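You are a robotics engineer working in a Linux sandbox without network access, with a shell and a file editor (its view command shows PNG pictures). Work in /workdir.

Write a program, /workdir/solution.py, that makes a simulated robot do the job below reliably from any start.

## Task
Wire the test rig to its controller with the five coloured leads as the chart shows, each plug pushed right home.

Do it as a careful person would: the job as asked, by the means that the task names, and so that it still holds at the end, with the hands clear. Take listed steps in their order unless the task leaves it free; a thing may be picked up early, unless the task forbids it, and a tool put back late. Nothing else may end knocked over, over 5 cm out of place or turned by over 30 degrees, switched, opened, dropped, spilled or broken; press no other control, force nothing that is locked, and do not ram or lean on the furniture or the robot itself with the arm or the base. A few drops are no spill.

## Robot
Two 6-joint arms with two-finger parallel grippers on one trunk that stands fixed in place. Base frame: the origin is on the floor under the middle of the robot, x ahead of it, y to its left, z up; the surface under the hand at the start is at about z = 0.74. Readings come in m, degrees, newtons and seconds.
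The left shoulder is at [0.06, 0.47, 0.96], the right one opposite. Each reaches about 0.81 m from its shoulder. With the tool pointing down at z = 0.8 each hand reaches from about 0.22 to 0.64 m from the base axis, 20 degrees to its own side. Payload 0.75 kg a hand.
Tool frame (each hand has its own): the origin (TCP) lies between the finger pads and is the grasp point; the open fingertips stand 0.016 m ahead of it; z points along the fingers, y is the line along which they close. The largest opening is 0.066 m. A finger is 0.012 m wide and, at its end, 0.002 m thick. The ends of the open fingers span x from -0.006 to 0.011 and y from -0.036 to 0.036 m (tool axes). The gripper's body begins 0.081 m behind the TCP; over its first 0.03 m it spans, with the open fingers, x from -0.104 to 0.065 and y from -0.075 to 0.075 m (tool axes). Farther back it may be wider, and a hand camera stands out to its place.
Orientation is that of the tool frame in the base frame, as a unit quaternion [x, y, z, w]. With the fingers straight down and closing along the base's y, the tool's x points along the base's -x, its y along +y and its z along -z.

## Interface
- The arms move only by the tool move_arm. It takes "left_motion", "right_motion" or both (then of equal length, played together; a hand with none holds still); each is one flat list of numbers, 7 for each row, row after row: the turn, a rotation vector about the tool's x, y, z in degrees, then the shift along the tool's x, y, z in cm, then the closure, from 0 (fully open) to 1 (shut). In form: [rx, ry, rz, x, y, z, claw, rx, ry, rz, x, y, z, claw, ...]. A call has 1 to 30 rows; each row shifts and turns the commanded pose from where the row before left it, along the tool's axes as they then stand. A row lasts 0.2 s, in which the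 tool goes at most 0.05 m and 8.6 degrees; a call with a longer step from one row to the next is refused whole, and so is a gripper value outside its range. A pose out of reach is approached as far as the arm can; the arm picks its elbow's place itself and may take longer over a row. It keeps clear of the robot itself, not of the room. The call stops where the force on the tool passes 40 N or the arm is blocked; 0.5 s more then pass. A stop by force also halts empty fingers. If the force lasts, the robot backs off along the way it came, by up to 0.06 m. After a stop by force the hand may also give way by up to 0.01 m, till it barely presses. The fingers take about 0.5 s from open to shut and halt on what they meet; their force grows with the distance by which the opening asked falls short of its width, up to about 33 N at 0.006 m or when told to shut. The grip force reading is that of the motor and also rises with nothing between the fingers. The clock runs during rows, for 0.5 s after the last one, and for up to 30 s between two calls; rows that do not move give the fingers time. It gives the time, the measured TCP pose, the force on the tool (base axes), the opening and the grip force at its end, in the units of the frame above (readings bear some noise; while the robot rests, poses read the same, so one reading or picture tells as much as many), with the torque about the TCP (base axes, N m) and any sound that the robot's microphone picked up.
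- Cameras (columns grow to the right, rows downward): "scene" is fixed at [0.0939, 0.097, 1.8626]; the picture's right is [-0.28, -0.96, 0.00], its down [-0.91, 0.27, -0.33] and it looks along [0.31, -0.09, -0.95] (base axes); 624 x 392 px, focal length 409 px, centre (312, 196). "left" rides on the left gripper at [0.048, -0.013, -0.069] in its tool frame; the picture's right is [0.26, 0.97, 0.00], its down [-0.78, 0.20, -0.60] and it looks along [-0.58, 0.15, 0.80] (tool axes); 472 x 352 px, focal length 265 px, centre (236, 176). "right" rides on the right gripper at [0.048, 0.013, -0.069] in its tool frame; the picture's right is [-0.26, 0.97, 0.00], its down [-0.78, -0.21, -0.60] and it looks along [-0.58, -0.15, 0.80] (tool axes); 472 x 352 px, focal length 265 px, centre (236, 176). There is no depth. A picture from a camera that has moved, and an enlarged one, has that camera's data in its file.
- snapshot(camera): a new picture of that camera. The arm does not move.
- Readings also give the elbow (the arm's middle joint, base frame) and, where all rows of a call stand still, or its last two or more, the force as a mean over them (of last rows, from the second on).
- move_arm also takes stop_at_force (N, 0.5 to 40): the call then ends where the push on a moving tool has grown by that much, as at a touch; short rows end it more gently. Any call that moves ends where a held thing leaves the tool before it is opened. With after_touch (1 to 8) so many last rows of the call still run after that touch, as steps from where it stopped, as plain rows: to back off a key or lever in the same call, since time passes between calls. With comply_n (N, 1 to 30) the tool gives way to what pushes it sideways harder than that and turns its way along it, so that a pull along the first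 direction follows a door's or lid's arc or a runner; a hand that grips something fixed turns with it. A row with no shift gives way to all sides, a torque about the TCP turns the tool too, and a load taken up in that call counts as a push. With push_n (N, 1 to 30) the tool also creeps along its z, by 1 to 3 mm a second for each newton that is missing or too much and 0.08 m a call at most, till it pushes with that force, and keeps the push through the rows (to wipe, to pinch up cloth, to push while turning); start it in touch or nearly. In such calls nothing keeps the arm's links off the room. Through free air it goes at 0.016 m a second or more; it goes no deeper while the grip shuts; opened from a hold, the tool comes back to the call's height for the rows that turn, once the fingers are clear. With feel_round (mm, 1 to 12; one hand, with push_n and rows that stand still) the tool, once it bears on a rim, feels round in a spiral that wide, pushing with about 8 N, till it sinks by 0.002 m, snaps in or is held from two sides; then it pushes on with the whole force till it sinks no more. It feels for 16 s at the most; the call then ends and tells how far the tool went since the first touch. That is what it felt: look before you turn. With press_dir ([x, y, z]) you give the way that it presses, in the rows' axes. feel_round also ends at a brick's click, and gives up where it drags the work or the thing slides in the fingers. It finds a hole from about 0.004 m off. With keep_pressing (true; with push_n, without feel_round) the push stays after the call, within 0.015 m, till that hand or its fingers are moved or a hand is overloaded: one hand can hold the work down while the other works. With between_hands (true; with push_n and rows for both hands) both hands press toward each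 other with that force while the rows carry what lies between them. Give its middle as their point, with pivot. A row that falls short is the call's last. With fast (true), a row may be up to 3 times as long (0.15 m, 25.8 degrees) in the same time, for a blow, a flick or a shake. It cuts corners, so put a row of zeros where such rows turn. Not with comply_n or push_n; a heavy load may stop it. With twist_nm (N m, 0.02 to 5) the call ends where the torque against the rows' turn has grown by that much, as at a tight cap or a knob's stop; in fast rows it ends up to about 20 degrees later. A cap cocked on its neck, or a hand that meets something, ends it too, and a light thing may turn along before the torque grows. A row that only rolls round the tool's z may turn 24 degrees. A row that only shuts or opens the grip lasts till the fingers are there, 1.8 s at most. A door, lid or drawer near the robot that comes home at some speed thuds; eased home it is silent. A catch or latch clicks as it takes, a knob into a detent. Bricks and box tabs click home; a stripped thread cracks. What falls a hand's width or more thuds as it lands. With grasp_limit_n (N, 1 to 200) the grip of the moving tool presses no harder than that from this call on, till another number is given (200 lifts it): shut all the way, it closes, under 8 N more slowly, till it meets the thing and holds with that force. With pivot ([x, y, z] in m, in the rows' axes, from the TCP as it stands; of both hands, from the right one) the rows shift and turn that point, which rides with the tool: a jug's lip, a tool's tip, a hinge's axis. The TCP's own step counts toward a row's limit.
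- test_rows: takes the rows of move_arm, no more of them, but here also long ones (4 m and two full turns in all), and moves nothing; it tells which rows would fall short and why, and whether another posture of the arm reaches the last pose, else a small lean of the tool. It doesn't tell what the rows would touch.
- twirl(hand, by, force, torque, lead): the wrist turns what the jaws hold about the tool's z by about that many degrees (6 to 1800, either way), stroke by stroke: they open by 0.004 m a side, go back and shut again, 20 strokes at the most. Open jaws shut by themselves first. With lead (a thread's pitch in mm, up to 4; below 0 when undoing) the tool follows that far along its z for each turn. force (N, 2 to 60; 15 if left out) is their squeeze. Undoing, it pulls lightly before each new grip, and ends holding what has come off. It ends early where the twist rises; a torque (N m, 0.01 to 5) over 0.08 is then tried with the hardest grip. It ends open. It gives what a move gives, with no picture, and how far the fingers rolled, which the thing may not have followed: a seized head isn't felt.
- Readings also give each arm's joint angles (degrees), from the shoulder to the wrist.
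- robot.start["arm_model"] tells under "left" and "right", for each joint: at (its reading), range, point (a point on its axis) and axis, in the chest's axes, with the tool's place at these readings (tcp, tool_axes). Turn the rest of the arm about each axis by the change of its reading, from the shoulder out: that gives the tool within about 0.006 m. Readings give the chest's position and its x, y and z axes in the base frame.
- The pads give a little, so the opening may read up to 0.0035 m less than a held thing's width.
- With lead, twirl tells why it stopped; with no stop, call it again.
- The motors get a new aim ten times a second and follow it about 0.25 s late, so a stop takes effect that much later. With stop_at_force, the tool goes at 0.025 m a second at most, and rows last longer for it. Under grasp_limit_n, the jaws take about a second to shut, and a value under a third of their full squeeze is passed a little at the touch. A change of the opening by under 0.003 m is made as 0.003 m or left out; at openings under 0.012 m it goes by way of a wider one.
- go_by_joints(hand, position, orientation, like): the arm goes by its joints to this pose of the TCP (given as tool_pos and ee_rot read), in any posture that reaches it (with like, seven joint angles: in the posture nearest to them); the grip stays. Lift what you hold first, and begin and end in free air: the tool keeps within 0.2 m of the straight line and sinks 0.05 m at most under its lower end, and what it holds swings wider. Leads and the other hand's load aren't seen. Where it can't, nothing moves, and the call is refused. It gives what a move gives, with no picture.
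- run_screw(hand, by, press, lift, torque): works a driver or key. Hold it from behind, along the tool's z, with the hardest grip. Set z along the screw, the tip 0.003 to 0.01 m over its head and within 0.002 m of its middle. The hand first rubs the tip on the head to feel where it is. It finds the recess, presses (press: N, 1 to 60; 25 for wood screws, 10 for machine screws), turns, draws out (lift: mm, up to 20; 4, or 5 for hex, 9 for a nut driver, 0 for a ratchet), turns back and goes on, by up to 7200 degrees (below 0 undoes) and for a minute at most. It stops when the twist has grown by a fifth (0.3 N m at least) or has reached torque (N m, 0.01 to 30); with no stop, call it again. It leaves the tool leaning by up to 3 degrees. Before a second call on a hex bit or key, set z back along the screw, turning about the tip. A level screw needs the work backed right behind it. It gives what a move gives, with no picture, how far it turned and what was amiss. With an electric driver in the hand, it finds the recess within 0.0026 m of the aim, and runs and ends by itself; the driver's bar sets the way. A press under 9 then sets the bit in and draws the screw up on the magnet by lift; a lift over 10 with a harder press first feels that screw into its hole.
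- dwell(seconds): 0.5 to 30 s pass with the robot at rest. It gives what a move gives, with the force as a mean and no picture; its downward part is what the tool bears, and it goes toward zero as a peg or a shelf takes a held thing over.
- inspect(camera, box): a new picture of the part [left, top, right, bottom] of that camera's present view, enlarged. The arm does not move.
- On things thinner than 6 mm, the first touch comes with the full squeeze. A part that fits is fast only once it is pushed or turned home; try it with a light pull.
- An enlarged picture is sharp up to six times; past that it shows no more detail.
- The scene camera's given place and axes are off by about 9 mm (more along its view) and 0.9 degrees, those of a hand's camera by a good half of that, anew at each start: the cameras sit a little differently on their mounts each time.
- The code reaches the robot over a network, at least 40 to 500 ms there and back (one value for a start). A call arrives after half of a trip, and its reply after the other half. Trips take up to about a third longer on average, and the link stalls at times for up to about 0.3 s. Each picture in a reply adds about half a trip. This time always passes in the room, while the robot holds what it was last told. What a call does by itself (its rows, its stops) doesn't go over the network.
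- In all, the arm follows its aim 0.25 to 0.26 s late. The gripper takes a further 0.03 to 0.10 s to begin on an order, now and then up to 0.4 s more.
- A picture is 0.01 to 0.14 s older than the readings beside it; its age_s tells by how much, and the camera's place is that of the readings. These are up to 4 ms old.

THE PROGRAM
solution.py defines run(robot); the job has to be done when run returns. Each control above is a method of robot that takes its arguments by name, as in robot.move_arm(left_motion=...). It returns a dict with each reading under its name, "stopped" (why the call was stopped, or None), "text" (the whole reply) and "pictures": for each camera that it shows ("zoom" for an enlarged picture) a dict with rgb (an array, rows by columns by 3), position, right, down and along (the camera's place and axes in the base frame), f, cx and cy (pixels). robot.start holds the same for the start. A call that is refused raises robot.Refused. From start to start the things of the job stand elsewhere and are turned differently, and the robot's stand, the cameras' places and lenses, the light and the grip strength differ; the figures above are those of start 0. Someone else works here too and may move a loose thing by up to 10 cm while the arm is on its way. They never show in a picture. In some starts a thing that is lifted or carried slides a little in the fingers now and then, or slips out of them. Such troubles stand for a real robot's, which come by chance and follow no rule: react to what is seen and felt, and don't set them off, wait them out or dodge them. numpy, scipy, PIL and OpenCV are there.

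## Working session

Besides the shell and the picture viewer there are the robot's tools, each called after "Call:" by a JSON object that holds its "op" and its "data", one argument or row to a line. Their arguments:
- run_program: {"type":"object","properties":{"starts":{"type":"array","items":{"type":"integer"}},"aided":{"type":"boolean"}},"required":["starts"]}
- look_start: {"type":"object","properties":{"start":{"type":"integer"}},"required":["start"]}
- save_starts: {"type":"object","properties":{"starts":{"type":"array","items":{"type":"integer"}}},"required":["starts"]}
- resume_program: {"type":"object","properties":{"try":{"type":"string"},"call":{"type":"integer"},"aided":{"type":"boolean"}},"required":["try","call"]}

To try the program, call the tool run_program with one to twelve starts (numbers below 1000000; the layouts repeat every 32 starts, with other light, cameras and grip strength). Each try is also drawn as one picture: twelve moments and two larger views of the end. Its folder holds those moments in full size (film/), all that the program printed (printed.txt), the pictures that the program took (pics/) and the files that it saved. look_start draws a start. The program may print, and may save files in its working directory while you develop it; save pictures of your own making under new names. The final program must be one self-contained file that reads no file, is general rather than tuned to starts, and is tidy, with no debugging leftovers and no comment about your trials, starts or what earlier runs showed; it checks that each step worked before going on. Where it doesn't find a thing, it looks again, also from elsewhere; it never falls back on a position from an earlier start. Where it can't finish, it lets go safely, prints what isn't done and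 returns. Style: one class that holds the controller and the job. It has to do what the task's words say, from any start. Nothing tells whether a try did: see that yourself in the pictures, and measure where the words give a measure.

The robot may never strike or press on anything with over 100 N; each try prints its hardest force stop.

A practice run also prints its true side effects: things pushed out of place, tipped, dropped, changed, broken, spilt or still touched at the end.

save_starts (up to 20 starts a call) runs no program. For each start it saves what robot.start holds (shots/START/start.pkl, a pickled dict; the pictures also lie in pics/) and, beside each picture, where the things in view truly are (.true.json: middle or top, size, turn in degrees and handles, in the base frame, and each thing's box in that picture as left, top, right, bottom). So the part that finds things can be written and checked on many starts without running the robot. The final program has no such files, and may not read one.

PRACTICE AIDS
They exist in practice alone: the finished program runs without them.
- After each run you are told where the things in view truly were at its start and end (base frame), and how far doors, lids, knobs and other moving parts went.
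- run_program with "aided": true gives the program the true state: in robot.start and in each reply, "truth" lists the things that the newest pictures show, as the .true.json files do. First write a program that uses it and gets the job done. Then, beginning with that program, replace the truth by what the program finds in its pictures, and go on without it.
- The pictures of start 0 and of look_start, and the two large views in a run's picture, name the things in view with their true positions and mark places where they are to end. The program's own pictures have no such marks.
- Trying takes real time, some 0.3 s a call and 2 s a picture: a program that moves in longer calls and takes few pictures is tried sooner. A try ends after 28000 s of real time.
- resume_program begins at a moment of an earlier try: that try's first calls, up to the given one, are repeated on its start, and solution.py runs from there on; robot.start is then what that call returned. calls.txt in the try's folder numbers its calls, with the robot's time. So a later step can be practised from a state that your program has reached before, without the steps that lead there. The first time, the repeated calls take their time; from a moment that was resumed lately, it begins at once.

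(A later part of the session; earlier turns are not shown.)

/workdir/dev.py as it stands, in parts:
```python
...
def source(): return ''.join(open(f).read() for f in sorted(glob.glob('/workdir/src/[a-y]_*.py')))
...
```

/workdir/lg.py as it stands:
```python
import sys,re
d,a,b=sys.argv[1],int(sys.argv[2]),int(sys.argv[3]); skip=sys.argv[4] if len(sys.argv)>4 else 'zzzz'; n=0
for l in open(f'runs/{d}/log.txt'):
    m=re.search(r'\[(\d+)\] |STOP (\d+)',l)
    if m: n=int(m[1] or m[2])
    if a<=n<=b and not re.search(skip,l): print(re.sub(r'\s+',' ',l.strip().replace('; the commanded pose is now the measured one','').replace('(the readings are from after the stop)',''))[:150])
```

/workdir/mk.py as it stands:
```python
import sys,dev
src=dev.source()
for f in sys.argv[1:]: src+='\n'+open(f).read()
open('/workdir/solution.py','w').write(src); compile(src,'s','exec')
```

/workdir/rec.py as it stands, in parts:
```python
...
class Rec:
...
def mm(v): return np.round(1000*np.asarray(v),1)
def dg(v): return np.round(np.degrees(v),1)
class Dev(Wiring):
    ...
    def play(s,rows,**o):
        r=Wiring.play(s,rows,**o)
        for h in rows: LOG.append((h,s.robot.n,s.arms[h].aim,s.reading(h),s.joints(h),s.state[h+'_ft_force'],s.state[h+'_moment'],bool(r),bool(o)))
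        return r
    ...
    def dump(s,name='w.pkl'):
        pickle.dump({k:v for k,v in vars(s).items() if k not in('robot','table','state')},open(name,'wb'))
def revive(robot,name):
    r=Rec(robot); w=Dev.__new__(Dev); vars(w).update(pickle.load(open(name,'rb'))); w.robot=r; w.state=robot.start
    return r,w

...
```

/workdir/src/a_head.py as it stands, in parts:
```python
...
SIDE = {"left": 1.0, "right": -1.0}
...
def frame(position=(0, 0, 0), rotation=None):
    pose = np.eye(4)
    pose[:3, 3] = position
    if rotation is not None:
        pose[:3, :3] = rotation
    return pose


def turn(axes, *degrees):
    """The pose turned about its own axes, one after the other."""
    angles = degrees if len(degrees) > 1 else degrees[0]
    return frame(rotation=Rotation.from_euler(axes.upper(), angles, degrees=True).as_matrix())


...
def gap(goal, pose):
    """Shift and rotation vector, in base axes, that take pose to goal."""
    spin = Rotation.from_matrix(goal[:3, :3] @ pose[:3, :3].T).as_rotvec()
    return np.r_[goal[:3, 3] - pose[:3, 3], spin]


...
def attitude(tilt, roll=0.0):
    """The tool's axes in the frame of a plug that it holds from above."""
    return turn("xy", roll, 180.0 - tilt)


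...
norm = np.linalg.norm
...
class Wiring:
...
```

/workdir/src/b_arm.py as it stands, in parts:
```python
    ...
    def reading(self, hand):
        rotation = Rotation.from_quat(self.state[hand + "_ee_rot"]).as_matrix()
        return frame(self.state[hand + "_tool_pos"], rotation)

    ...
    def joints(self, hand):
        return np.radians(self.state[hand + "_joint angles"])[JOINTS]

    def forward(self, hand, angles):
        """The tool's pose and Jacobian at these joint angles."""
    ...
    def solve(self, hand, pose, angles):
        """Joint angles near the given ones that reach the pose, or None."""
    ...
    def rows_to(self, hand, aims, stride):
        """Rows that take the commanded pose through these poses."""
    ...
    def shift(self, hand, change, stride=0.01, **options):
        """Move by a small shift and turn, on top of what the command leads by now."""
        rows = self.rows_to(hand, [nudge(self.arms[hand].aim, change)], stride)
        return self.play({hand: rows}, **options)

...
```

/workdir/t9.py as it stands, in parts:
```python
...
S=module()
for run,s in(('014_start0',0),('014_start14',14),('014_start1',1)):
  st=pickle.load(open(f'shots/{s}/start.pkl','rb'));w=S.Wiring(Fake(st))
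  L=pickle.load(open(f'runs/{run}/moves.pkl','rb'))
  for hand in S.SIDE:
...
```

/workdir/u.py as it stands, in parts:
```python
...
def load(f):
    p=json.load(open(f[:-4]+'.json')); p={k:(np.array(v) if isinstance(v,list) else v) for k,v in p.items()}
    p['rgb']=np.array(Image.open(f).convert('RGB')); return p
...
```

```bash
cd /workdir; python3 lg.py 014_start0 291 345; sed -n 325,336p runs/014_start0/calls.txt | cut -c1-260
```

```text
== [291] t=365.6 right red [ 379.4 -230.9] -85 space [8.9]
[294] sight [ 376.8 -228.4 747.8] ypr [-88.5 0.1 2.8] hits 43 0
[297] settle [-0.8 -1.1 -1.7] [ 0.2 0.4 -0.3] -> [-0.9 -0.3 0.4] [-0.3 0.3 0.1] 2 calls F [1.3, 2.5, 0.7]
[298] sight [ 377.2 -227.4 748.4] ypr [-88.8 1.4 5.9] hits 65 0
[301] settle [-4. -3.4 -5.4] [-0.6 1. -0.2] -> [-0.5 1.7 1. ] [0.2 0.2 0.1] 2 calls F [3.5, 3.4, 3.9]
[301] plan 0 True 0.0 0.060414558786818465
[304] settle [ 0.4 -3.8 -10.9] [0.2 0. 0.2] -> [-0.3 0.4 0.2] [-0.2 0. 0.1] 2 calls F [0.0, 0.7, 4.0]
[305] gripped right 0.0146
[307] settle [-1.5 0.9 -6.7] [-0.2 0.5 -0.1] -> [-1. 1.4 -0.9] [ 0.2 0.3 -0.1] 1 calls F [-10.5, -11.1, 8.6]
[311] sight [ 402.6 -227.2 747.1] ypr [-84.7 0.3 -2. ] hits 35 8
[314] settle [ 2.2 -1.7 13.1] [ 1. -1. 0.] -> [-0.2 0.1 0.1] [-0.2 0.1 0. ] 2 calls F [10.9, 11.0, -6.5]
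[315] sight [ 403. -226.1 748.4] ypr [-84.6 1.9 7.4] hits 67 0
[318] settle [-1.4 -6. -0.5] [-0.7 0.6 -0.1] -> [0.9 1.8 2.7] [ 0.4 -0.5 -0.1] 2 calls F [3.3, 3.0, 0.3]
[318] plan 0 True 0.0 0.045437254374743864
[321] settle [ 1.9 -3.3 -9.4] [ 0.4 -0.6 -0. ] -> [-0.3 -0.1 -0.4] [-0.4 0.2 -0.1] 2 calls F [3.0, 4.6, 3.9]
[322] gripped right 0.0146
[325] settle [12.7 0.8 4.6] [ 0.5 -0.3 0.3] -> [-2.2 -1.8 0.1] [-0.2 0.1 -0.2] 2 calls F [2.6, 3.4, 2.1]
[326] held [517.6 -36.6 790.8] ypr [-0.6 1.1 23.5] hits 39 1
[326] socket [554.1 -39.2 791.6] ypr [-0.8 0. -0. ] hits 41 0
[328] settle [13.3 -1.6 0.7] [-3.5 -1.1 -0.1] -> [-0.8 0.3 0.7] [ 0.1 -0. -0. ] 2 calls F [-14.9, -14.1, 2.4]
[333] settle [5.2 0.3 0.7] [ 0.1 -0. -0. ] -> [0.7 1. 3.8] [ 0.3 -0.2 -0.1] 5 calls F [2.1, 1.9, 0.7]
[333] tip [-3.7 -1. -3.9]
STOP 334 stopped in row 15 (right hand): the force on the tool passed its limit at 40 N 
[334] tip [ 9.6 1.8 -2.4]
[335] held [548.7 -37.8 791.2] ypr [-2. 0.3 17.6] hits 27 19
[335] short 5.4
[335] tip [ 8.6 1.1 -0.5]
STOP 336 stopped in row 5 (right hand): the force on the tool passed its limit at 40 N 
[336] tip [ 8.8 1.3 -0.9]
[337] held [549. -37.6 791.2] ypr [-2.8 -0.2 17.5] hits 27 20
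[337] short 5.1
[337] tip [ 8.8 1. -0.4]
STOP 338 stopped in row 5 (right hand): the force on the tool passed its limit at 40 N 
[338] tip [ 8.9 1.4 -0.7]
[339] held [549.3 -37.4 791.4] ypr [-3.5 -1.1 16.6] hits 29 19
[339] short 4.9
[342] settle [-3.2 0.2 16.4] [4.2 0.3 2.5] -> [ 1.8 1. -1.3] [ 0.2 -0.1 -0.2] 2 calls F [-3.4, -2.8, -5.3]
[343] held [512.6 -39.5 792.6] ypr [ 0.1 0.7 21.1] hits 45 0
[343] socket [554.1 -39.2 791.4] ypr [-0.8 0. -0. ] hits 41 0
[345] settle [18.3 1.1 -1.3] [-1.1 -0.6 -0.8] -> [-1.3 -1.1 0.3] [ 0. -0.1 0. ] 2 calls F [-15.5, -14.5, 2.4]
325 406.6 s move_arm
326 406.8 s inspect
327 408.1 s move_arm
328 409.0 s move_arm
329 409.9 s move_arm
330 410.7 s move_arm
331 411.6 s move_arm
332 412.5 s move_arm
333 413.5 s move_arm
334 417.4 s move_arm
335 417.6 s inspect
336 419.2 s move_arm
```

```bash
cd /workdir; cat dev.py | head -40; cat > k1.py <<'E'
import pickle,numpy as np,dev
np.set_printoptions(precision=2,suppress=True,linewidth=200)
G={};exec(dev.source(),G);globals().update(G)
w=Wiring.__new__(Wiring); vars(w).update(pickle.load(open('runs/014_start0/w291.pkl','rb')))
L=pickle.load(open('runs/014_start0/moves.pkl','rb'))
a=w.arms['right']; print(a.points,a.axes,np.degrees(a.limits),a.tool[:3,3])
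for h,n,aim,rd,q,F,M,st,o in L:
    if 294<=n<=340 and h=='right':
        T,J=w.forward(h,q); dq=np.linalg.solve(J,gap(aim,rd))
        print(n,'dq',np.degrees(dq),'tau',-J.T@np.r_[F,M],'F',F,M,np.degrees(q).round())
E
python3 k1.py
```

```text
import importlib,types,glob,pickle,sys,os,time,json
import numpy as np,cv2
from PIL import Image
np.set_printoptions(precision=4,suppress=True,linewidth=170)
def source(): return ''.join(open(f).read() for f in sorted(glob.glob('/workdir/src/[a-y]_*.py')))
def module():
    m=types.ModuleType('sol'); exec(compile(source(),'sol','exec'),m.__dict__); return m
class Fake:
    def __init__(s,start): s.start=start; s.pic=None
    def snapshot(s,camera): return {'pictures':{camera:s.pic}}
    def inspect(s,camera,box): return {'pictures':{'zoom':s.pic}}
def overlay(w,view,segs=None,pose=None,hits=None,sc=1):
    im=np.clip(view.rgb*170,0,255); im[view.hidden>0]=im[view.hidden>0]*.7+(40,0,40); im=cv2.resize(im.astype('u1'),None,fx=sc,fy=sc,interpolation=cv2.INTER_CUBIC)
    if segs is not None:
        uv=w.project(view,segs.mean(1)@pose[:3,:3].T+pose[:3,3])
        for i,q in enumerate(uv):
            c=(0,255,255) if hits is None or len(hits)!=len(uv) or hits[i]==1 else (255,0,255) if hits[i]==0 else (120,120,120)
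            if np.abs(q).max()<3000: cv2.circle(im,(int(q[0]*sc),int(q[1]*sc)),1,c,-1)
    return im
def sheet(ims,cols=4,out='/workdir/v/m.png'):
    H=max(i.shape[0] for i in ims);W=max(i.shape[1] for i in ims);g=np.zeros(((len(ims)+cols-1)//cols*H,cols*W,3),'u1')
    for k,i in enumerate(ims): g[k//cols*H:k//cols*H+i.shape[0],k%cols*W:k%cols*W+i.shape[1]]=i
    Image.fromarray(g).save(out)
[[ 0.06 -0.47  0.91]
 [ 0.06 -0.47  0.96]
 [ 0.15 -0.39  1.24]
 [ 0.3  -0.26  1.23]
 [ 0.37 -0.19  1.23]
 [ 0.37 -0.2   1.12]] [[ 0.    0.    1.  ]
 [-0.66  0.75  0.  ]
 [-0.66  0.75  0.  ]
 [ 0.75  0.66 -0.04]
 [-0.66  0.75 -0.  ]
 [-0.01 -0.01 -1.  ]] [[-175.  175.]
 [-104.   70.]
 [   2.  178.]
 [-175.  175.]
 [-105.  126.]
 [-175.  175.]] [ 0.37 -0.2   1.03]
295 dq [-0.17  0.11  0.24  0.3  -0.22 -0.03] tau [-0.64  1.06  2.78  0.1   1.34 -0.  ] F [5.3, 7.0, -0.2] [-0.19, 0.21, -0.11] [ 49.  40.  86. -18.  76. 142.]
296 dq [-0.14  0.16  0.26  0.69 -0.03 -0.31] tau [-0.75  1.51  2.57  0.19  0.93  0.03] F [4.2, 6.2, 1.5] [-0.29, 0.16, -0.05] [ 49.  40.  86. -18.  76. 143.]
297 dq [-0.08  0.2   0.18  0.73  0.33 -0.52] tau [-0.47  0.83  1.18  0.07  0.54 -0.01] F [1.3, 2.5, 0.7] [0.03, -0.1, 0.04] [ 49.  40.  86. -17.  76. 143.]
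299 dq [-0.03  0.51  0.58  0.28 -0.06 -0.02] tau [-0.27  1.88  1.54  0.11  0.01  0.01] F [1.8, 2.7, 3.9] [-0.18, 0.23, -0.11] [ 48.  41.  87. -18.  73. 143.]
300 dq [ 0.05  0.53  0.66  0.52 -0.05 -0.29] tau [-0.5   2.32  2.3   0.35  0.38 -0.  ] F [3.0, 4.2, 4.0] [-0.26, 0.06, -0.03] [ 48.  42.  88. -18.  73. 143.]
301 dq [ 0.15  0.54  0.37  0.8   0.2  -0.57] tau [-0.12  2.17  2.12  0.45  0.27  0.04] F [3.5, 3.4, 3.9] [-0.27, 0.15, -0.03] [ 48.  42.  88. -18.  73. 143.]
302 dq [ 0.16  0.44  0.34  0.66  0.13 -0.5 ] tau [ 0.18  0.14 -1.42 -0.12 -0.85 -0.02] F [-3.9, -4.1, 2.1] [0.27, -0.2, 0.08] [ 48.  42.  88. -18.  73. 143.]
303 dq [-0.16  0.63  0.39  0.61  0.12 -0.52] tau [-0.42  1.99  2.06  0.1   0.3  -0.04] F [2.8, 4.2, 3.4] [-0.25, 0.24, -0.16] [ 48.  42.  89. -18.  71. 143.]
304 dq [-0.07  0.73  0.22  0.56  0.37 -0.53] tau [-0.2   1.64  0.75  0.13 -0.29 -0.01] F [0.0, 0.7, 4.0] [-0.08, 0.01, -0.02] [ 48.  42.  89. -18.  71. 143.]
305 dq [-0.06  0.63  0.32  0.55  0.16 -0.32] tau [-0.61  3.14  2.21  0.1   0.38  0.05] F [1.2, 2.7, 5.8] [0.32, -0.04, 0.07] [ 48.  42.  89. -18.  71. 143.]
306 dq [ 0.14  0.81 -0.33  0.19 -0.    0.13] tau [ 0.68 -0.12 -3.08 -0.32 -2.45 -0.02] F [-7.1, -7.0, 4.8] [-0.15, 0.21, -0.13] [ 46.  44.  85. -20.  72. 138.]
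307 dq [ 0.19  1.02 -0.62  0.64  0.14 -0.05] tau [ 1.09  0.57 -4.24 -0.28 -3.48  0.03] F [-10.5, -11.1, 8.6] [0.05, 0.12, -0.02] [ 46.  44.  85. -20.  72. 138.]
308 dq [ 0.03 -0.3   0.12 -0.07  0.1   0.19] tau [ 0.99 -0.77 -4.57 -0.34 -2.97  0.01] F [-10.3, -10.9, 4.9] [0.13, -0.07, 0.06] [ 46.  45.  85. -20.  72. 138.]
309 dq [-0.05 -2.83  0.4   0.1   0.06 -0.51] tau [ 0.17 -3.38 -2.05 -0.39  0.31  0.01] F [-1.9, -2.4, -7.3] [0.19, -0.18, 0.11] [ 48.  45.  80. -19.  79. 138.]
310 dq [ 0.11 -0.21  0.01  0.02  0.29  0.18] tau [ 1.45 -1.56 -4.96 -0.06 -3.12  0.06] F [-10.4, -14.7, 1.3] [0.21, -0.19, 0.17] [ 51.  45.  70. -17.  86. 138.]
312 dq [-0.26 -2.35  1.47 -0.36 -0.56  0.  ] tau [-1.14  0.51  4.3   0.12  2.91  0.03] F [9.8, 11.7, -4.7] [-0.16, 0.21, -0.08] [ 48.  45.  81. -19.  77. 138.]
313 dq [-0.2  -2.85  1.4  -0.42 -0.35 -0.19] tau [-1.5   0.07  4.84  0.01  3.49 -0.02] F [11.2, 13.9, -6.4] [-0.19, 0.2, -0.13] [ 47.  43.  82. -19.  76. 138.]
314 dq [-0.15 -2.69  1.14 -0.46 -0.01 -0.25] tau [-0.74 -0.16  4.25  0.24  3.37  0.03] F [10.9, 11.0, -6.5] [0.08, 0.06, 0.0] [ 47.  42.  82. -19.  76. 138.]
316 dq [-0.31 -0.18  0.82 -0.25  0.2  -0.22] tau [-0.61  1.98  1.93  0.03  0.35 -0.  ] F [2.3, 4.0, 3.3] [-0.15, 0.23, -0.12] [ 47.  44.  83. -19.  73. 138.]
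317 dq [-0.34 -0.49  1.05 -0.05  0.32 -0.46] tau [-0.72  1.87  1.98 -0.04  0.85 -0.04] F [1.7, 3.4, 2.1] [0.31, -0.11, 0.02] [ 47.  44.  84. -20.  73. 138.]
318 dq [-0.24 -0.87  1.06 -0.13  0.15 -0.19] tau [-0.24  1.27  1.97  0.31  1.1  -0.02] F [3.3, 3.0, 0.3] [0.22, -0.21, 0.09] [ 46.  44.  84. -19.  73. 138.]
319 dq [-0.18 -0.86  0.92 -0.22  0.19 -0.12] tau [-0.26  1.9   3.2   0.4   1.34  0.01] F [6.5, 6.1, 1.0] [-0.11, 0.18, -0.09] [ 46.  44.  84. -19.  73. 138.]
320 dq [-0.33 -0.5   1.27 -0.45 -0.39  0.06] tau [-0.41  1.9   2.11  0.22  0.46  0.02] F [3.4, 4.1, 2.8] [-0.22, 0.22, -0.09] [ 46.  44.  85. -20.  72. 138.]
321 dq [-0.26 -0.18  0.85 -0.49  0.2   0.14] tau [-0.65  2.4   2.35  0.12  0.42 -0.  ] F [3.0, 4.6, 3.9] [-0.19, 0.24, -0.13] [ 46.  44.  86. -20.  71. 138.]
322 dq [-0.25 -0.2   0.82 -0.43  0.19 -0.23] tau [-0.67  2.64  1.72  0.04  0.19  0.01] F [0.5, 2.3, 5.0] [0.18, -0.02, 0.02] [ 46.  44.  86. -20.  71. 138.]
323 dq [-0.2  -0.19 -0.37  0.46 -0.08 -0.78] tau [-0.18 -1.32 -4.67 -0.22 -2.76 -0.01] F [-11.3, -10.7, 2.7] [-0.27, 0.15, -0.08] [ 47.  45.  79. -13.  30.  60.]
324 dq [-0.33 -0.51  0.16  0.33 -0.08 -1.01] tau [ 0.1  -1.33 -5.14 -0.12 -2.79  0.04] F [-13.4, -13.5, 2.5] [0.18, -0.24, 0.06] [ 46.  46.  76. -11.  30.  58.]
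325 dq [-0.21 -0.9   0.86 -0.29 -0.07 -0.22] tau [-0.36  1.66  1.83  0.1   0.62  0.06] F [2.6, 3.4, 2.1] [-0.3, 0.15, -0.02] [ 46.  46.  76. -10.  30.  56.]
327 dq [-0.27 -0.42 -0.14 -0.    0.33 -0.18] tau [ 1.03 -0.76 -4.64 -0.16 -2.8  -0.06] F [-12.5, -14.2, 3.4] [0.28, -0.12, 0.04] [ 46.  48.  72. -14.  34.  57.]
328 dq [-0.21 -0.58  0.06  0.04  0.19 -0.08] tau [-0.07 -1.64 -5.46 -0.23 -3.12  0.07] F [-14.9, -14.1, 2.4] [0.16, -0.22, 0.11] [ 46.  48.  71. -14.  35.  57.]
329 dq [-0.21 -0.32 -0.23  0.34  0.16 -0.34] tau [ 0.14 -1.19 -5.02 -0.24 -2.99 -0.02] F [-14.5, -13.8, 2.9] [0.2, -0.21, 0.03] [ 45.  49.  69. -14.  36.  56.]
330 dq [-0.15 -0.52  0.09  0.47 -0.06 -0.41] tau [ 0.71 -1.46 -5.11 -0.15 -3.03  0.  ] F [-13.6, -14.3, 2.5] [0.2, -0.17, 0.06] [ 45.  49.  69. -14.  36.  56.]
331 dq [-0.11 -0.78  0.45  0.63  0.12 -0.57] tau [-0.18  1.25  0.86  0.12  0.09  0.07] F [0.7, 1.1, 2.2] [-0.31, 0.15, -0.03] [ 45.  49.  69. -14.  36.  56.]
332 dq [-0.07 -1.05  0.81  0.07  0.22 -0.58] tau [-0.76  1.53  2.04  0.06  1.13  0.05] F [2.8, 4.2, 0.9] [0.05, -0.16, 0.04] [ 45.  49.  69. -13.  36.  56.]
333 dq [-0.04 -1.35  0.74  0.08  0.25 -0.43] tau [-0.05  1.11  1.35  0.14  0.76  0.06] F [2.1, 1.9, 0.7] [0.11, -0.17, 0.07] [ 45.  49.  69. -13.  36.  56.]
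334 dq [ 0.  0.  0.  0.  0. -0.] tau [ 0.04  3.28  2.73  0.04  1.18 -0.13] F [2.7, 2.6, 3.9] [0.17, -0.11, -0.1] [ 44.  52.  63. -10.  40.  53.]
336 dq [ 0.  0.  0.  0.  0. -0.] tau [-0.55  4.43  4.87 -0.    2.3  -0.14] F [7.9, 8.7, 4.2] [-0.08, 0.15, -0.16] [ 44.  53.  61. -10.  43.  52.]
338 dq [ 0.  0.  0.  0.  0. -0.] tau [-0.52  4.41  4.62  0.03  2.22 -0.09] F [7.1, 7.8, 4.3] [-0.01, 0.05, -0.1] [44. 53. 60. -9. 45. 52.]
340 dq [ 0.14 -1.55  0.01  0.28  0.46  0.05] tau [-0.14 -0.16  4.82  0.15  3.33 -0.02] F [15.8, 15.8, -6.4] [-0.21, 0.25, -0.06] [ 47.  50.  68. -11.  40.  56.]
```

```bash
cd /workdir; cat > x5.py <<'E'
def run(robot):
    r,w=revive(robot,'/workdir/runs/014_start0/w027.pkl'); hand='left'
    a=w.arms[hand]; a.aim=w.reading(hand); a.claw=1.0; out=[]; r0=w.reading(hand)
    def step(tag,ch):
        st=w.shift(hand,np.array(ch,float))
        q=w.joints(hand); T,J=w.forward(hand,q); dq=np.linalg.solve(J,gap(a.aim,w.reading(hand))); F=np.r_[w.state[hand+'_ft_force'],w.state[hand+'_moment']]
        out.append((tag,a.aim,w.reading(hand),q,J,F,st)); g=gap(w.reading(hand),r0)
        print(tag,mm(g[:3]),dg(g[3:]),'dq',np.degrees(dq).round(2),'F',F, 'S' if st else '')
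        return st
    step('0',[0]*6)
    for k in range(10):
        if step('x',[.003,0,0,0,0,0]) or norm(w.state[hand+'_ft_force'])>32: break
    for s in (1,1,-1,-1,-1,-1,1,1): step('y',[0,.004*s,0,0,0,0])
    for s in (1,1,-1,-1,-1,-1,1,1): step('z',[0,0,.004*s,0,0,0])
    for s in (1,1,-1,-1): step('rz',[0,0,0,0,0,.03*s])
    pickle.dump(out,open('exp.pkl','wb'))
E
python3 mk.py rec.py x5.py
```

```text
(no output)
```

Call:
{"op": "resume_program", "data": {
  "try": "runs/014_start0",
  "call": 50
}}

```text
start 0: the program ran to its end; ended at 88 s after 24 calls; force stops 1, the hardest at 40 N; side effects: rig blue lead a is still touched; picture: runs/015_start0/film.png
truly, at the start (base frame, m): red lead middle [0.388, 0.094, 0.743]; red plug middle [0.4, 0.445, 0.748], turned -1.0 degrees; red plug middle [0.376, -0.256, 0.748], turned -1.0 degrees; black lead middle [0.284, -0.011, 0.743]; black plug middle [0.303, 0.315, 0.748], turned -2.0 degrees; black plug middle [0.265, -0.337, 0.748], turned -2.0 degrees; yellow lead middle [0.448, -0.063, 0.745]; yellow plug middle [0.45, 0.261, 0.748], turned 2.0 degrees; yellow plug middle [0.445, -0.387, 0.748], turned 179.0 degrees; green lead middle [0.367, -0.096, 0.743]; green plug middle [0.363, 0.264, 0.748], turned 2.0 degrees; green plug middle [0.374, -0.456, 0.748], turned 2.0 degrees; blue lead middle [0.451, -0.089, 0.743]; blue plug middle [0.49, 0.245, 0.748], turned -6.0 degrees; blue plug middle [0.407, -0.421, 0.748], turned 177.0 degrees
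truly, at the end (base frame, m): red lead middle [0.388, 0.094, 0.743]; red plug middle [0.4, 0.445, 0.748], turned -1.0 degrees; red plug middle [0.376, -0.256, 0.748], turned -1.0 degrees; black lead middle [0.284, -0.011, 0.743]; black plug middle [0.303, 0.315, 0.748], turned -2.0 degrees; black plug middle [0.265, -0.337, 0.748], turned -2.0 degrees; yellow lead middle [0.446, -0.063, 0.743]; yellow plug middle [0.451, 0.261, 0.748], turned 174.0 degrees; yellow plug middle [0.447, -0.388, 0.748], turned 5.0 degrees; green lead middle [0.367, -0.096, 0.743]; green plug middle [0.363, 0.264, 0.748], turned 2.0 degrees; green plug middle [0.374, -0.456, 0.748], turned 2.0 degrees; blue lead middle [0.435, -0.127, 0.752]; blue plug middle [0.529, 0.105, 0.79], turned 91.0 degrees; blue plug middle [0.402, -0.444, 0.748], turned 175.0 degrees
2] [0.4 0.9 0.1] dq [-0.88  0.2  -0.1  -0.31 -1.24 -0.54] F [-8.3  -0.1   6.4   0.41  0.2   0.15] 
y [ 0.5 -0.1 -0.8] [ 0.1  0.7 -0.2] dq [-1.11 -0.16  0.33 -0.32 -0.93 -0.56] F [ 1.2  -8.5   8.    0.25  0.23  0.17] 
y [ 0.3 -0.1 -0.7] [ 0.   0.8 -0.3] dq [-0.75  0.42 -0.76 -0.55 -0.33 -0.19] F [-23.3   15.2    2.    -0.11  -0.12  -0.14] 
y [ 0.4 -0.4 -0.6] [ 0.5  1.1 -0.1] dq [-0.51  0.61 -1.03 -0.47 -0.71 -0.08] F [-28.2   19.9    4.1   -0.11  -0.11  -0.06] 
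  STOP 9 stopped in row 1 (left hand): the force on the tool passed its limit at 40 N (the readings are from after the stop); the commanded pose is now the measured one
y [ 0.4 -0.6 -0.5] [0.7 1.4 0.4] dq [-0.  0.  0. -0. -0. -0.] F [ 1.1  -2.    2.9  -0.18 -0.17 -0.02] S
y [ 0.  -0.8 -0.6] [1.  1.5 0.5] dq [ 0.21  0.37 -0.71  0.17  0.05  0.07] F [-16.4   14.6   -0.5   -0.09  -0.14  -0.11] 
y [ 0.1 -0.8 -0.7] [1.  1.5 0.6] dq [-0.11 -0.21  0.41  0.17 -0.57 -0.22] F [ 2.9  -3.2   2.6   0.21  0.26  0.14] 
y [ 0.1 -0.5 -0.8] [0.8 1.2 0.2] dq [-0.38 -0.41  0.69  0.26 -0.19 -0.23] F [ 11.6  -11.9    2.3    0.19   0.13   0.08] 
z [ 0.1 -0.4 -0.8] [0.8 1.2 0.1] dq [-0.36 -0.78  0.56  0.35  0.3  -0.27] F [ 6.6  -8.6  -1.9  -0.21 -0.29 -0.13] 
z [-0.1 -0.1 -0.5] [ 0.9  1.3 -0.2] dq [-0.34 -1.13  0.51  0.35  0.59  0.02] F [ 18.9  -18.8   -5.1    0.15   0.09  -0.07] 
z [ 0.  -0.1 -0.5] [ 0.8  1.2 -0.2] dq [-0.33 -0.66  0.4   0.29  0.4   0.13] F [ 13.4  -13.5   -3.3    0.19   0.1   -0.05] 
z [ 0.  -0.1 -0.6] [ 0.8  1.2 -0.1] dq [-0.33 -0.3   0.5   0.2  -0.07  0.17] F [ 8.5  -9.1   1.5   0.24  0.16  0.  ] 
z [ 0.2 -0.2 -0.8] [0.5 1.1 0.2] dq [-0.31  0.15  0.4   0.1  -0.18 -0.06] F [ 8.6  -9.7   4.9   0.17  0.11  0.12] 
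z [ 0.2 -0.4 -0.9] [0.4 1.1 0.4] dq [-0.31  0.53  0.46 -0.06 -0.56 -0.1 ] F [ 1.5  -3.4   8.6   0.27  0.2   0.15] 
z [ 0.2 -0.3 -0.9] [0.4 1.1 0.4] dq [-0.3   0.16  0.35  0.06 -0.09 -0.27] F [ 2.1  -5.4   4.5  -0.1  -0.19  0.03] 
z [ 0.1 -0.2 -0.8] [0.5 1.1 0.2] dq [-0.32 -0.22  0.28  0.22  0.28 -0.24] F [ 3.6  -4.7   1.5  -0.13 -0.3  -0.11] 
rz [-0.2 -0.5 -0.7] [0.3 1.  1.4] dq [-0.28 -0.01 -0.15  0.06  0.84  0.23] F [ 3.3  -3.6  -2.1  -0.22 -0.18 -0.18] 
rz [-0.6 -0.6 -0.2] [0.  0.9 2.8] dq [-0.24  0.27 -0.63 -0.1   1.36  0.59] F [-4.6   4.1  -4.8  -0.37 -0.07 -0.32] 
rz [-0.6 -0.4 -0.2] [0.5 1.  1.7] dq [-0.38 -0.01 -0.03  0.28  0.5  -0.17] F [-1.5  -1.   -0.6  -0.07 -0.14 -0.13] 
rz [-0.3  0.  -0.4] [0.8 1.2 0.2] dq [-0.37 -0.24  0.44  0.27 -0.11 -0.25] F [ 5.4  -8.1   2.4   0.23 -0.01  0.06]
```

```bash
cd /workdir; head -8 runs/015_start0/printed.txt; cat > k2.py <<'E'
import pickle,numpy as np,dev
np.set_printoptions(precision=2,suppress=True,linewidth=200)
G={};exec(dev.source(),G);globals().update(G)
E=pickle.load(open('runs/015_start0/exp.pkl','rb'))
for tag,aim,rd,q,J,F,st in E:
    dq=np.linalg.solve(J,gap(aim,rd)); print(tag,np.degrees(dq),-J.T@F, -J[:3].T@F[:3])
print(np.degrees(q))
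E
python3 k2.py
```

```text
0 [-0.1  0.   0. ] [0. 0. 0.] dq [-0.01  0.01 -0.03  0.01  0.01 -0.01] F [-0.6   0.    0.5  -0.14 -0.07  0.01] 
x [-0.2  0.   0.2] [ 0.1  0.1 -0.1] dq [-0.23  0.41 -0.73  0.12  0.11 -0.23] F [-15.8   13.7   -1.5   -0.15  -0.1   -0.08] 
x [ 0.  -0.2  0.2] [0.3 0.5 0. ] dq [-0.43  0.57 -0.94  0.03 -0.31 -0.44] F [-20.    16.     0.8   -0.09  -0.2   -0.06] 
x [ 0.2 -0.4  0.2] [0.4 0.8 0.1] dq [-0.59  0.79 -1.29 -0.15 -0.52 -0.49] F [-27.9   19.     4.3   -0.09  -0.24  -0.05] 
y [ 0.3 -0.4  0.2] [0.4 0.9 0.1] dq [-0.88  0.2  -0.1  -0.31 -1.24 -0.54] F [-8.3  -0.1   6.4   0.41  0.2   0.15] 
y [ 0.5 -0.1 -0.8] [ 0.1  0.7 -0.2] dq [-1.11 -0.16  0.33 -0.32 -0.93 -0.56] F [ 1.2  -8.5   8.    0.25  0.23  0.17] 
y [ 0.3 -0.1 -0.7] [ 0.   0.8 -0.3] dq [-0.75  0.42 -0.76 -0.55 -0.33 -0.19] F [-23.3   15.2    2.    -0.11  -0.12  -0.14] 
y [ 0.4 -0.4 -0.6] [ 0.5  1.1 -0.1] dq [-0.51  0.61 -1.03 -0.47 -0.71 -0.08] F [-28.2   19.9    4.1   -0.11  -0.11  -0.06] 
0 [-0.01  0.01 -0.03  0.01  0.01 -0.01] [-0.21  0.37  0.17 -0.1   0.1  -0.06] [-0.22  0.22  0.02 -0.04 -0.04  0.  ]
x [-0.23  0.41 -0.73  0.12  0.11 -0.23] [ 0.61 -4.02 -6.99 -0.48 -3.82  0.02] [ 0.69 -4.2  -7.16 -0.48 -4.01 -0.  ]
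x [-0.43  0.57 -0.94  0.03 -0.31 -0.44] [ 0.18 -3.36 -7.65 -0.53 -4.53  0.03] [ 0.24 -3.56 -7.86 -0.62 -4.74 -0.  ]
x [-0.59  0.79 -1.29 -0.15 -0.52 -0.49] [-1.28 -2.52 -8.95 -0.95 -5.73  0.02] [-1.23 -2.76 -9.18 -1.05 -5.96 -0.  ]
y [-0.88  0.2  -0.1  -0.31 -1.24 -0.54] [-2.9   2.38 -0.26 -0.58 -1.1  -0.01] [-3.05  2.8   0.16 -0.67 -0.64  0.  ]
y [-1.11 -0.16  0.33 -0.32 -0.93 -0.56] [-3.38  5.42  4.38 -0.43  1.49 -0.08] [-3.55  5.76  4.71 -0.39  1.86  0.  ]
y [-0.75  0.42 -0.76 -0.55 -0.33 -0.19] [-1.46 -3.03 -7.94 -0.92 -4.76  0.1 ] [-1.32 -3.2  -8.1  -0.97 -4.95 -0.  ]
y [-0.51  0.61 -1.03 -0.47 -0.71 -0.08] [-0.97 -2.86 -9.35 -0.97 -5.99  0.02] [-0.91 -3.01 -9.5  -0.99 -6.15 -0.  ]
y [-0.  0.  0. -0. -0. -0.] [-0.56  2.3   1.87  0.02  0.82 -0.04] [-0.54  2.05  1.63  0.03  0.58  0.  ]
y [ 0.21  0.37 -0.71  0.17  0.05  0.07] [ 0.78 -3.6  -6.89 -0.33 -4.02  0.07] [ 0.89 -3.77 -7.05 -0.4  -4.21 -0.  ]
y [-0.11 -0.21  0.41  0.17 -0.57 -0.22] [-0.31  1.88  1.86  0.03  0.61 -0.07] [-0.45  2.21  2.2   0.1   0.96  0.  ]
y [-0.38 -0.41  0.69  0.26 -0.19 -0.23] [-1.28  3.77  5.76  0.22  3.06 -0.01] [-1.36  4.    5.99  0.2   3.31  0.  ]
z [-0.36 -0.78  0.56  0.35  0.3  -0.27] [-1.76  0.92  3.09 -0.09  2.37  0.06] [-1.63  0.56  2.73 -0.18  2.    0.  ]
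z [-0.34 -1.13  0.51  0.35  0.59  0.02] [-2.01  1.05  6.57  0.14  4.7   0.12] [-1.94  1.22  6.73  0.06  4.85  0.  ]
z [-0.33 -0.66  0.4   0.29  0.4   0.13] [-1.5   0.86  4.71  0.13  3.29  0.11] [-1.45  1.06  4.91  0.04  3.48  0.  ]
z [-0.33 -0.3   0.5   0.2  -0.07  0.17] [-1.18  2.57  4.13  0.17  2.19  0.08] [-1.18  2.85  4.4   0.1   2.47  0.  ]
z [-0.31  0.15  0.4   0.1  -0.18 -0.06] [-1.31  4.74  5.48  0.18  2.52 -0.06] [-1.43  4.93  5.68  0.18  2.74  0.  ]
z [-0.31  0.53  0.46 -0.06 -0.56 -0.1 ] [-0.9   5.29  3.56  0.14  0.77 -0.05] [-1.05  5.61  3.89  0.15  1.13  0.  ]
z [-0.3   0.16  0.35  0.06 -0.09 -0.27] [-1.74  3.69  3.32 -0.09  1.49 -0.05] [-1.77  3.48  3.11 -0.13  1.3   0.  ]
z [-0.32 -0.22  0.28  0.22  0.28 -0.24] [-1.01  2.12  2.64  0.13  1.53  0.07] [-0.9   1.81  2.33 -0.01  1.22  0.  ]
rz [-0.28 -0.01 -0.15  0.06  0.84  0.23] [-0.67 -0.18  1.13 -0.02  1.15  0.1 ] [-0.49 -0.46  0.85 -0.06  0.83  0.  ]
rz [-0.24  0.27 -0.63 -0.1   1.36  0.59] [-0.07 -3.51 -3.22 -0.36 -1.01  0.17] [ 0.25 -3.81 -3.52 -0.3  -1.41 -0.  ]
rz [-0.38 -0.01 -0.03  0.28  0.5  -0.17] [-1.14 -0.27 -0.19 -0.19  0.12  0.1 ] [-1.01 -0.42 -0.34 -0.28 -0.05  0.  ]
rz [-0.37 -0.24  0.44  0.27 -0.11 -0.25] [-1.77  2.76  3.62  0.03  1.82  0.03] [-1.83  2.91  3.76 -0.1   2.    0.  ]
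[ 41.7  47.8  67.7 -15.6  48.7  52.8]
```

```bash
cd /workdir; cat > k3.py <<'E'
import pickle,numpy as np,dev
np.set_printoptions(precision=2,suppress=True,linewidth=200)
G={};exec(dev.source(),G);globals().update(G)
E=pickle.load(open('runs/015_start0/exp.pkl','rb'))
A=[];B=[]
for tag,aim,rd,q,J,F,st in E:
    dq=np.linalg.solve(J,gap(aim,rd)); A.append(-np.linalg.inv(J.T)[:3]*dq); B.append(F[:3])
A=np.vstack(A);B=np.hstack(B)
K=np.linalg.lstsq(A,B,rcond=None)[0]; print(K,np.std(A@K-B),np.std(B)); print(np.c_[(A@K).reshape(-1,3),B.reshape(-1,3)])
print(np.linalg.inv(J.T))
E
python3 k3.py
```

```text
[133.04 159.95 173.47 -31.49 -16.24  55.06] 3.1864399127036807 10.021645458736668
[[ -0.59   0.44   0.04  -0.6    0.     0.5 ]
 [-15.31  11.67   1.11 -15.8   13.7   -1.5 ]
 [-21.15  15.15   1.17 -20.    16.     0.8 ]
 [-29.31  21.28   1.62 -27.9   19.     4.3 ]
 [ -7.83   0.37  -0.31  -8.3   -0.1    6.4 ]
 [  1.08  -9.06  -1.42   1.2   -8.5    8.  ]
 [-18.    10.8    0.71 -23.3   15.2    2.  ]
 [-23.08  17.17   1.13 -28.2   19.9    4.1 ]
 [  0.     0.     0.     1.1   -2.     2.9 ]
 [-13.31  13.34   1.01 -16.4   14.6   -0.5 ]
 [  7.12  -7.42  -0.94   2.9   -3.2    2.6 ]
 [ 12.39 -13.74  -1.38  11.6  -11.9    2.3 ]
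 [ 13.35 -14.64  -2.93   6.6   -8.6   -1.9 ]
 [ 16.03 -16.12  -4.31  18.9  -18.8   -5.1 ]
 [ 11.05 -11.32  -2.27  13.4  -13.5   -3.3 ]
 [  9.63  -9.91  -0.69   8.5   -9.1    1.5 ]
 [  4.12  -5.54   1.02   8.6   -9.7    4.9 ]
 [  1.78  -3.6    2.63   1.5   -3.4    8.6 ]
 [  2.82  -4.97   0.91   2.1   -5.4    4.5 ]
 [  4.96  -6.87  -0.7    3.6   -4.7    1.5 ]
 [ -2.02   0.67   0.44   3.3   -3.6   -2.1 ]
 [-10.45   9.31   1.76  -4.6    4.1   -4.8 ]
 [ -1.49  -1.31   0.14  -1.5   -1.    -0.6 ]
 [  7.24  -9.14  -0.82   5.4   -8.1    2.4 ]]
[[-1.25  2.64 -5.2   1.02  2.16 -2.36]
 [-1.4  -2.36  4.64 -0.07 -2.54 -0.8 ]
 [ 0.   -1.69 -0.37  0.49  1.98 -0.74]
 [ 0.26  0.43 -0.87 -0.77  1.22  0.32]
 [-0.23  0.38 -1.    1.24  1.18 -1.13]
 [ 0.11  0.14 -0.28 -0.34  0.4   1.23]]
```

```bash
cd /workdir; cat > k4.py <<'E'
import pickle,numpy as np,dev,glob,sys
np.set_printoptions(precision=2,suppress=True,linewidth=200)
G={};exec(dev.source(),G);globals().update(G)
import matplotlib; matplotlib.use('Agg'); import matplotlib.pyplot as P
fig,ax=P.subplots(2,6,figsize=(18,7))
for run in ('014_start0','014_start1','014_start14','014_start37'):
  w=Wiring.__new__(Wiring); vars(w).update(pickle.load(open(sorted(glob.glob(f'runs/{run}/w*.pkl'))[0],'rb')))
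  L=pickle.load(open(f'runs/{run}/moves.pkl','rb'))
  for hi,hand in enumerate(('left','right')):
    prev=None; D=[]
    for h,n,aim,rd,q,F,M,st,o in L:
        if h!=hand: continue
        T,J=w.forward(h,q); dq=np.degrees(np.linalg.solve(J,gap(aim,rd)))
        if prev is not None and not(st or o):
            mv=np.degrees(np.linalg.solve(J,gap(rd,prev[0])))
            if np.abs(mv).max()<4 and rd[2,3]>0.765: D.append((n,mv,dq,prev[1]))
        prev=(rd,dq)
    # first-lay-free part only
    mv=np.array([d[1] for d in D]); dq=np.array([d[2] for d in D])
    for j in range(6): ax[hi,j].plot(mv[:,j],dq[:,j],'.',ms=3); ax[hi,j].set_xlim(-1.5,1.5); ax[hi,j].set_ylim(-2,2); ax[hi,j].grid(True)
    print(run,hand,'+',np.array([np.median(dq[mv[:,j]>.15,j]) for j in range(6)]),'-',np.array([np.median(dq[mv[:,j]<-.15,j]) for j in range(6)]))
P.tight_layout(); P.savefig('v/m.png',dpi=70)
E
python3 k4.py
```

```text
Traceback (most recent call last):
  File "/workdir/k4.py", line 4, in <module>
    import matplotlib; matplotlib.use('Agg'); import matplotlib.pyplot as P
    ^^^^^^^^^^^^^^^^^
ModuleNotFoundError: No module named 'matplotlib'
```

```bash
cd /workdir; sed -i -e '/matplotlib/d' -e '/^fig,ax/d' -e '/^P.tight/d' -e '/ax\[hi,j\]/d' k4.py; cat >> k4.py <<'E'
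    for lo,hi2 in ((.03,.1),(.1,.4),(.4,4)):
        out=[]
        for j in range(6):
            # band from consecutive reversals
            b=[];last=None
            for n,m,d,_ in D:
                if lo<abs(m[j])<hi2 or (abs(m[j])>.1 and (last is None or np.sign(m[j])==last[1])):
                    if last is not None and np.sign(m[j])!=last[1] and n-last[0]<=4: b.append((d[j]-last[2])*np.sign(m[j]))
                    last=(n,np.sign(m[j]),d[j])
            out.append(f'{np.median(b):.2f}±{np.subtract(*np.percentile(b,[75,25]))/2:.2f}({len(b)})' if b else '-')
        print('   band',lo,hi2,*out)
E
python3 k4.py
```

```text
014_start0 left + [0.2  0.67 0.43 0.3  0.24 0.2 ] - [-0.22 -1.48 -0.46 -0.24 -0.43  0.01]
   band 0.03 0.1 0.12±0.11(3) 0.49±0.38(3) 0.20±0.16(7) 0.03±0.05(2) 0.46±0.00(1) -0.06±0.00(1)
   band 0.1 0.4 0.23±0.07(4) 2.47±0.00(1) 0.41±0.18(5) 0.05±0.04(9) -0.03±0.26(10) -0.03±0.30(12)
   band 0.4 4 - 2.17±0.07(3) 0.18±0.00(1) -0.07±0.26(8) -0.01±0.06(5) -0.31±0.22(6)
014_start0 right + [0.63 0.04 0.63 0.02 0.53 0.17] - [-0.23 -3.38 -0.54 -0.36  0.09 -0.07]
   band 0.03 0.1 0.19±0.04(4) -0.02±0.17(12) -0.04±0.07(5) -0.05±0.15(22) -0.04±0.06(11) -0.04±0.08(11)
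   band 0.1 0.4 0.19±0.06(7) 0.73±1.18(8) 0.03±0.31(21) 0.07±0.20(22) -0.11±0.14(24) 0.04±0.22(20)
   band 0.4 4 0.28±0.01(3) 2.52±0.20(3) 0.50±0.17(14) 0.05±0.34(17) 0.05±0.27(24) 0.21±0.27(19)
014_start1 left + [2.66 0.78 0.52 0.02 0.55 0.81] - [-0.1   0.29 -0.08 -0.88 -0.17  0.33]
   band 0.03 0.1 0.08±0.07(9) 0.09±0.20(5) 0.25±0.20(5) 0.37±20.89(3) -0.16±33.48(3) 0.07±0.17(2)
   band 0.1 0.4 0.17±6.09(3) -43.89±19.45(2) 0.24±1.92(3) 7.83±29.14(7) 0.19±0.13(8) -0.03±0.28(5)
   band 0.4 4 0.36±0.04(2) 2.19±0.00(1) -21.39±0.00(1) 0.07±0.19(5) 0.23±0.23(5) 0.02±0.16(6)
014_start1 right + [0.26 0.84 0.25 0.19 0.23 0.29] - [-0.11 -1.62 -0.44 -0.18  0.06 -0.2 ]
   band 0.03 0.1 0.04±0.07(8) 0.12±0.37(10) 0.01±12.24(4) -0.03±0.07(9) -0.03±0.05(5) -0.03±0.24(13)
   band 0.1 0.4 0.15±0.05(6) - 0.07±0.24(4) 0.09±0.33(15) 0.12±0.19(19) -0.17±0.37(10)
   band 0.4 4 0.36±0.00(1) 2.61±0.04(2) 0.27±0.33(6) -0.12±0.14(13) -0.05±0.13(14) -0.06±0.24(10)
014_start14 left + [ 0.12  0.72  0.22 -0.25  0.34  0.34] - [-0.11  0.19 -0.36 -0.42  0.13  0.14]
   band 0.03 0.1 0.05±0.02(5) -0.15±0.13(3) 0.25±0.08(7) 0.07±0.09(6) 0.03±0.13(5) 0.11±0.06(4)
   band 0.1 0.4 0.24±0.04(4) 0.49±0.00(1) 0.34±0.12(2) 0.12±0.22(8) 0.05±0.08(2) 0.12±0.06(4)
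   band 0.4 4 - - - -0.25±0.31(6) 0.21±0.10(3) -0.06±0.19(8)
014_start14 right + [ 2.38  0.61  1.15  0.72  0.42 -0.11] - [-0.39 -2.12 -0.36 -0.39 -0.12 -0.52]
   band 0.03 0.1 0.00±0.05(5) 0.09±0.12(11) -0.01±0.07(8) -0.10±0.08(4) -0.01±0.12(8) 0.42±0.15(2)
   band 0.1 0.4 0.25±0.10(4) 1.58±0.00(1) 0.30±0.10(3) -0.11±0.17(9) 0.06±0.13(9) 0.17±0.12(8)
   band 0.4 4 0.34±0.01(2) 1.88±0.00(1) 0.48±0.00(1) -0.15±0.49(22) 0.02±0.24(4) -0.19±0.57(23)
014_start37 left + [-0.03  0.69  0.46 -0.21  0.17  0.22] - [-0.3  -0.37 -0.48 -0.24 -0.17 -0.01]
   band 0.03 0.1 0.06±0.06(4) 0.48±0.23(2) -0.41±2.64(3) 0.15±0.15(4) 0.07±0.06(2) -0.05±20.27(7)
   band 0.1 0.4 0.17±0.00(2) 2.71±0.00(1) 3.86±1.80(2) -0.04±0.04(5) 0.01±0.10(7) -0.28±0.11(2)
   band 0.4 4 13.94±6.83(2) 1.18±0.57(2) 0.61±0.00(1) -0.11±1018.08(13) -0.01±0.36(5) -1.78±544.47(11)
014_start37 right + [0.38 0.99 0.19 0.09 0.32 0.38] - [-0.22 -2.23 -0.67 -0.65  0.03 -0.11]
   band 0.03 0.1 -0.06±1.97(8) 0.33±0.00(1) 0.18±0.33(13) -0.03±0.16(6) -1.76±2.95(4) -0.39±1.58(9)
   band 0.1 0.4 0.50±0.48(4) - -0.21±0.00(1) 0.16±5.22(12) 0.18±0.27(9) 0.38±1.63(15)
   band 0.4 4 0.51±0.00(1) 2.70±0.12(2) 1.05±0.08(2) 0.34±0.24(6) 0.19±0.34(10) 0.70±0.25(7)
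```

```bash
cd /workdir; cat > x6.py <<'E'
def run(robot):
    w=Dev(Rec(robot)); out={h:[] for h in SIDE}
    goals={'left':frame((.45,.15,.83))@attitude(25,-10),'right':frame((.28,-.4,.8))@turn('z',-90)@attitude(25,0)}
    w.play({h:w.rows_to(h,[goals[h]],.04) for h in SIDE})
    qa={h:w.solve(h,w.arms[h].aim,w.joints(h)) for h in SIDE}
    seq=[3,.3,.3,.1,.1,0,0]+[-.3]*12+[-.1,0,0]+[.3]*12+[-3,3,-2.5,2.5,-2,2,-4,4,0]
    for s in seq:
        rows={}
        for h in SIDE:
            qa[h]=qa[h]+np.radians(s)*np.array([.5,1,-.5,1,1,1]); rows[h]=w.rows_to(h,[w.forward(h,qa[h])[0]],.01)
        w.play(rows)
        for h in SIDE:
            q=w.solve(h,w.reading(h),w.joints(h)); out[h].append((s,qa[h],q,w.state[h+'_ft_force']))
    pickle.dump(out,open('exp.pkl','wb'))
E
python3 mk.py rec.py x6.py
```

```text
(no output)
```

Call:
{"op": "run_program", "data": {
  "starts": [0,14],
  "aided": true
}}

```text
start 0: the program ran to its end; ended at 45 s after 44 calls; force stops 0; side effects: none; picture: runs/016_start0/film.png
truly, at the start (base frame, m): red lead middle [0.388, 0.094, 0.743]; red plug middle [0.4, 0.445, 0.748], turned -1.0 degrees; red plug middle [0.376, -0.256, 0.748], turned -1.0 degrees; black lead middle [0.284, -0.011, 0.743]; black plug middle [0.303, 0.315, 0.748], turned -2.0 degrees; black plug middle [0.265, -0.337, 0.748], turned -2.0 degrees; yellow lead middle [0.448, -0.063, 0.745]; yellow plug middle [0.45, 0.261, 0.748], turned 2.0 degrees; yellow plug middle [0.445, -0.387, 0.748], turned 179.0 degrees; green lead middle [0.367, -0.096, 0.743]; green plug middle [0.363, 0.264, 0.748], turned 2.0 degrees; green plug middle [0.374, -0.456, 0.748], turned 2.0 degrees; blue lead middle [0.451, -0.089, 0.743];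 blue plug middle [0.49, 0.245, 0.748], turned -6.0 degrees; blue plug middle [0.407, -0.421, 0.748], turned 177.0 degrees
truly, at the end (base frame, m): red lead middle [0.388, 0.094, 0.743]; red plug middle [0.4, 0.445, 0.748], turned -1.0 degrees; red plug middle [0.376, -0.256, 0.748], turned -1.0 degrees; black lead middle [0.284, -0.011, 0.743]; black plug middle [0.303, 0.315, 0.748], turned -2.0 degrees; black plug middle [0.265, -0.337, 0.748], turned -2.0 degrees; yellow lead middle [0.448, -0.063, 0.745]; yellow plug middle [0.45, 0.261, 0.748], turned 2.0 degrees; yellow plug middle [0.445, -0.387, 0.748], turned 179.0 degrees; green lead middle [0.367, -0.096, 0.743]; green plug middle [0.363, 0.264, 0.748], turned 2.0 degrees; green plug middle [0.374, -0.456, 0.748], turned 2.0 degrees; blue lead middle [0.451, -0.089, 0.743]; blue plug middle [0.49, 0.245, 0.748], turned -6.0 degrees; blue plug middle [0.407, -0.421, 0.748], turned 177.0 degrees

start 14: the program ran to its end; ended at 53 s after 44 calls; force stops 0; side effects: none; picture: runs/016_start14/film.png
truly, at the start (base frame, m): red lead middle [0.442, 0.071, 0.744]; red plug middle [0.415, 0.42, 0.748], turned 4.0 degrees; red plug middle [0.467, -0.279, 0.748], turned 3.0 degrees; black lead middle [0.282, -0.159, 0.743]; black plug middle [0.231, 0.163, 0.748], turned 10.0 degrees; black plug middle [0.334, -0.48, 0.748], turned 10.0 degrees; yellow lead middle [0.442, -0.143, 0.743]; yellow plug middle [0.463, 0.179, 0.748], turned 0.0 degrees; yellow plug middle [0.429, -0.464, 0.748], turned -1.0 degrees; green lead middle [0.31, -0.044, 0.743]; green plug middle [0.327, 0.316, 0.748], turned -2.0 degrees; green plug middle [0.295, -0.403, 0.748], turned 1.0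 degrees; blue lead middle [0.402, -0.067, 0.743]; blue plug middle [0.44, 0.267, 0.748], turned -7.0 degrees; blue plug middle [0.365, -0.402, 0.748], turned -5.0 degrees
truly, at the end (base frame, m): red lead middle [0.442, 0.071, 0.744]; red plug middle [0.415, 0.42, 0.748], turned 4.0 degrees; red plug middle [0.467, -0.279, 0.748], turned 3.0 degrees; black lead middle [0.282, -0.159, 0.743]; black plug middle [0.231, 0.163, 0.748], turned 10.0 degrees; black plug middle [0.334, -0.48, 0.748], turned 10.0 degrees; yellow lead middle [0.442, -0.143, 0.743]; yellow plug middle [0.463, 0.179, 0.748], turned 0.0 degrees; yellow plug middle [0.429, -0.464, 0.748], turned -1.0 degrees; green lead middle [0.31, -0.044, 0.743]; green plug middle [0.327, 0.316, 0.748], turned -2.0 degrees; green plug middle [0.295, -0.403, 0.748], turned 1.0 degrees; blue lead middle [0.402, -0.067, 0.743]; blue plug middle [0.44, 0.267, 0.748], turned -7.0 degrees; blue plug middle [0.365, -0.402, 0.748], turned -5.0 degrees
```

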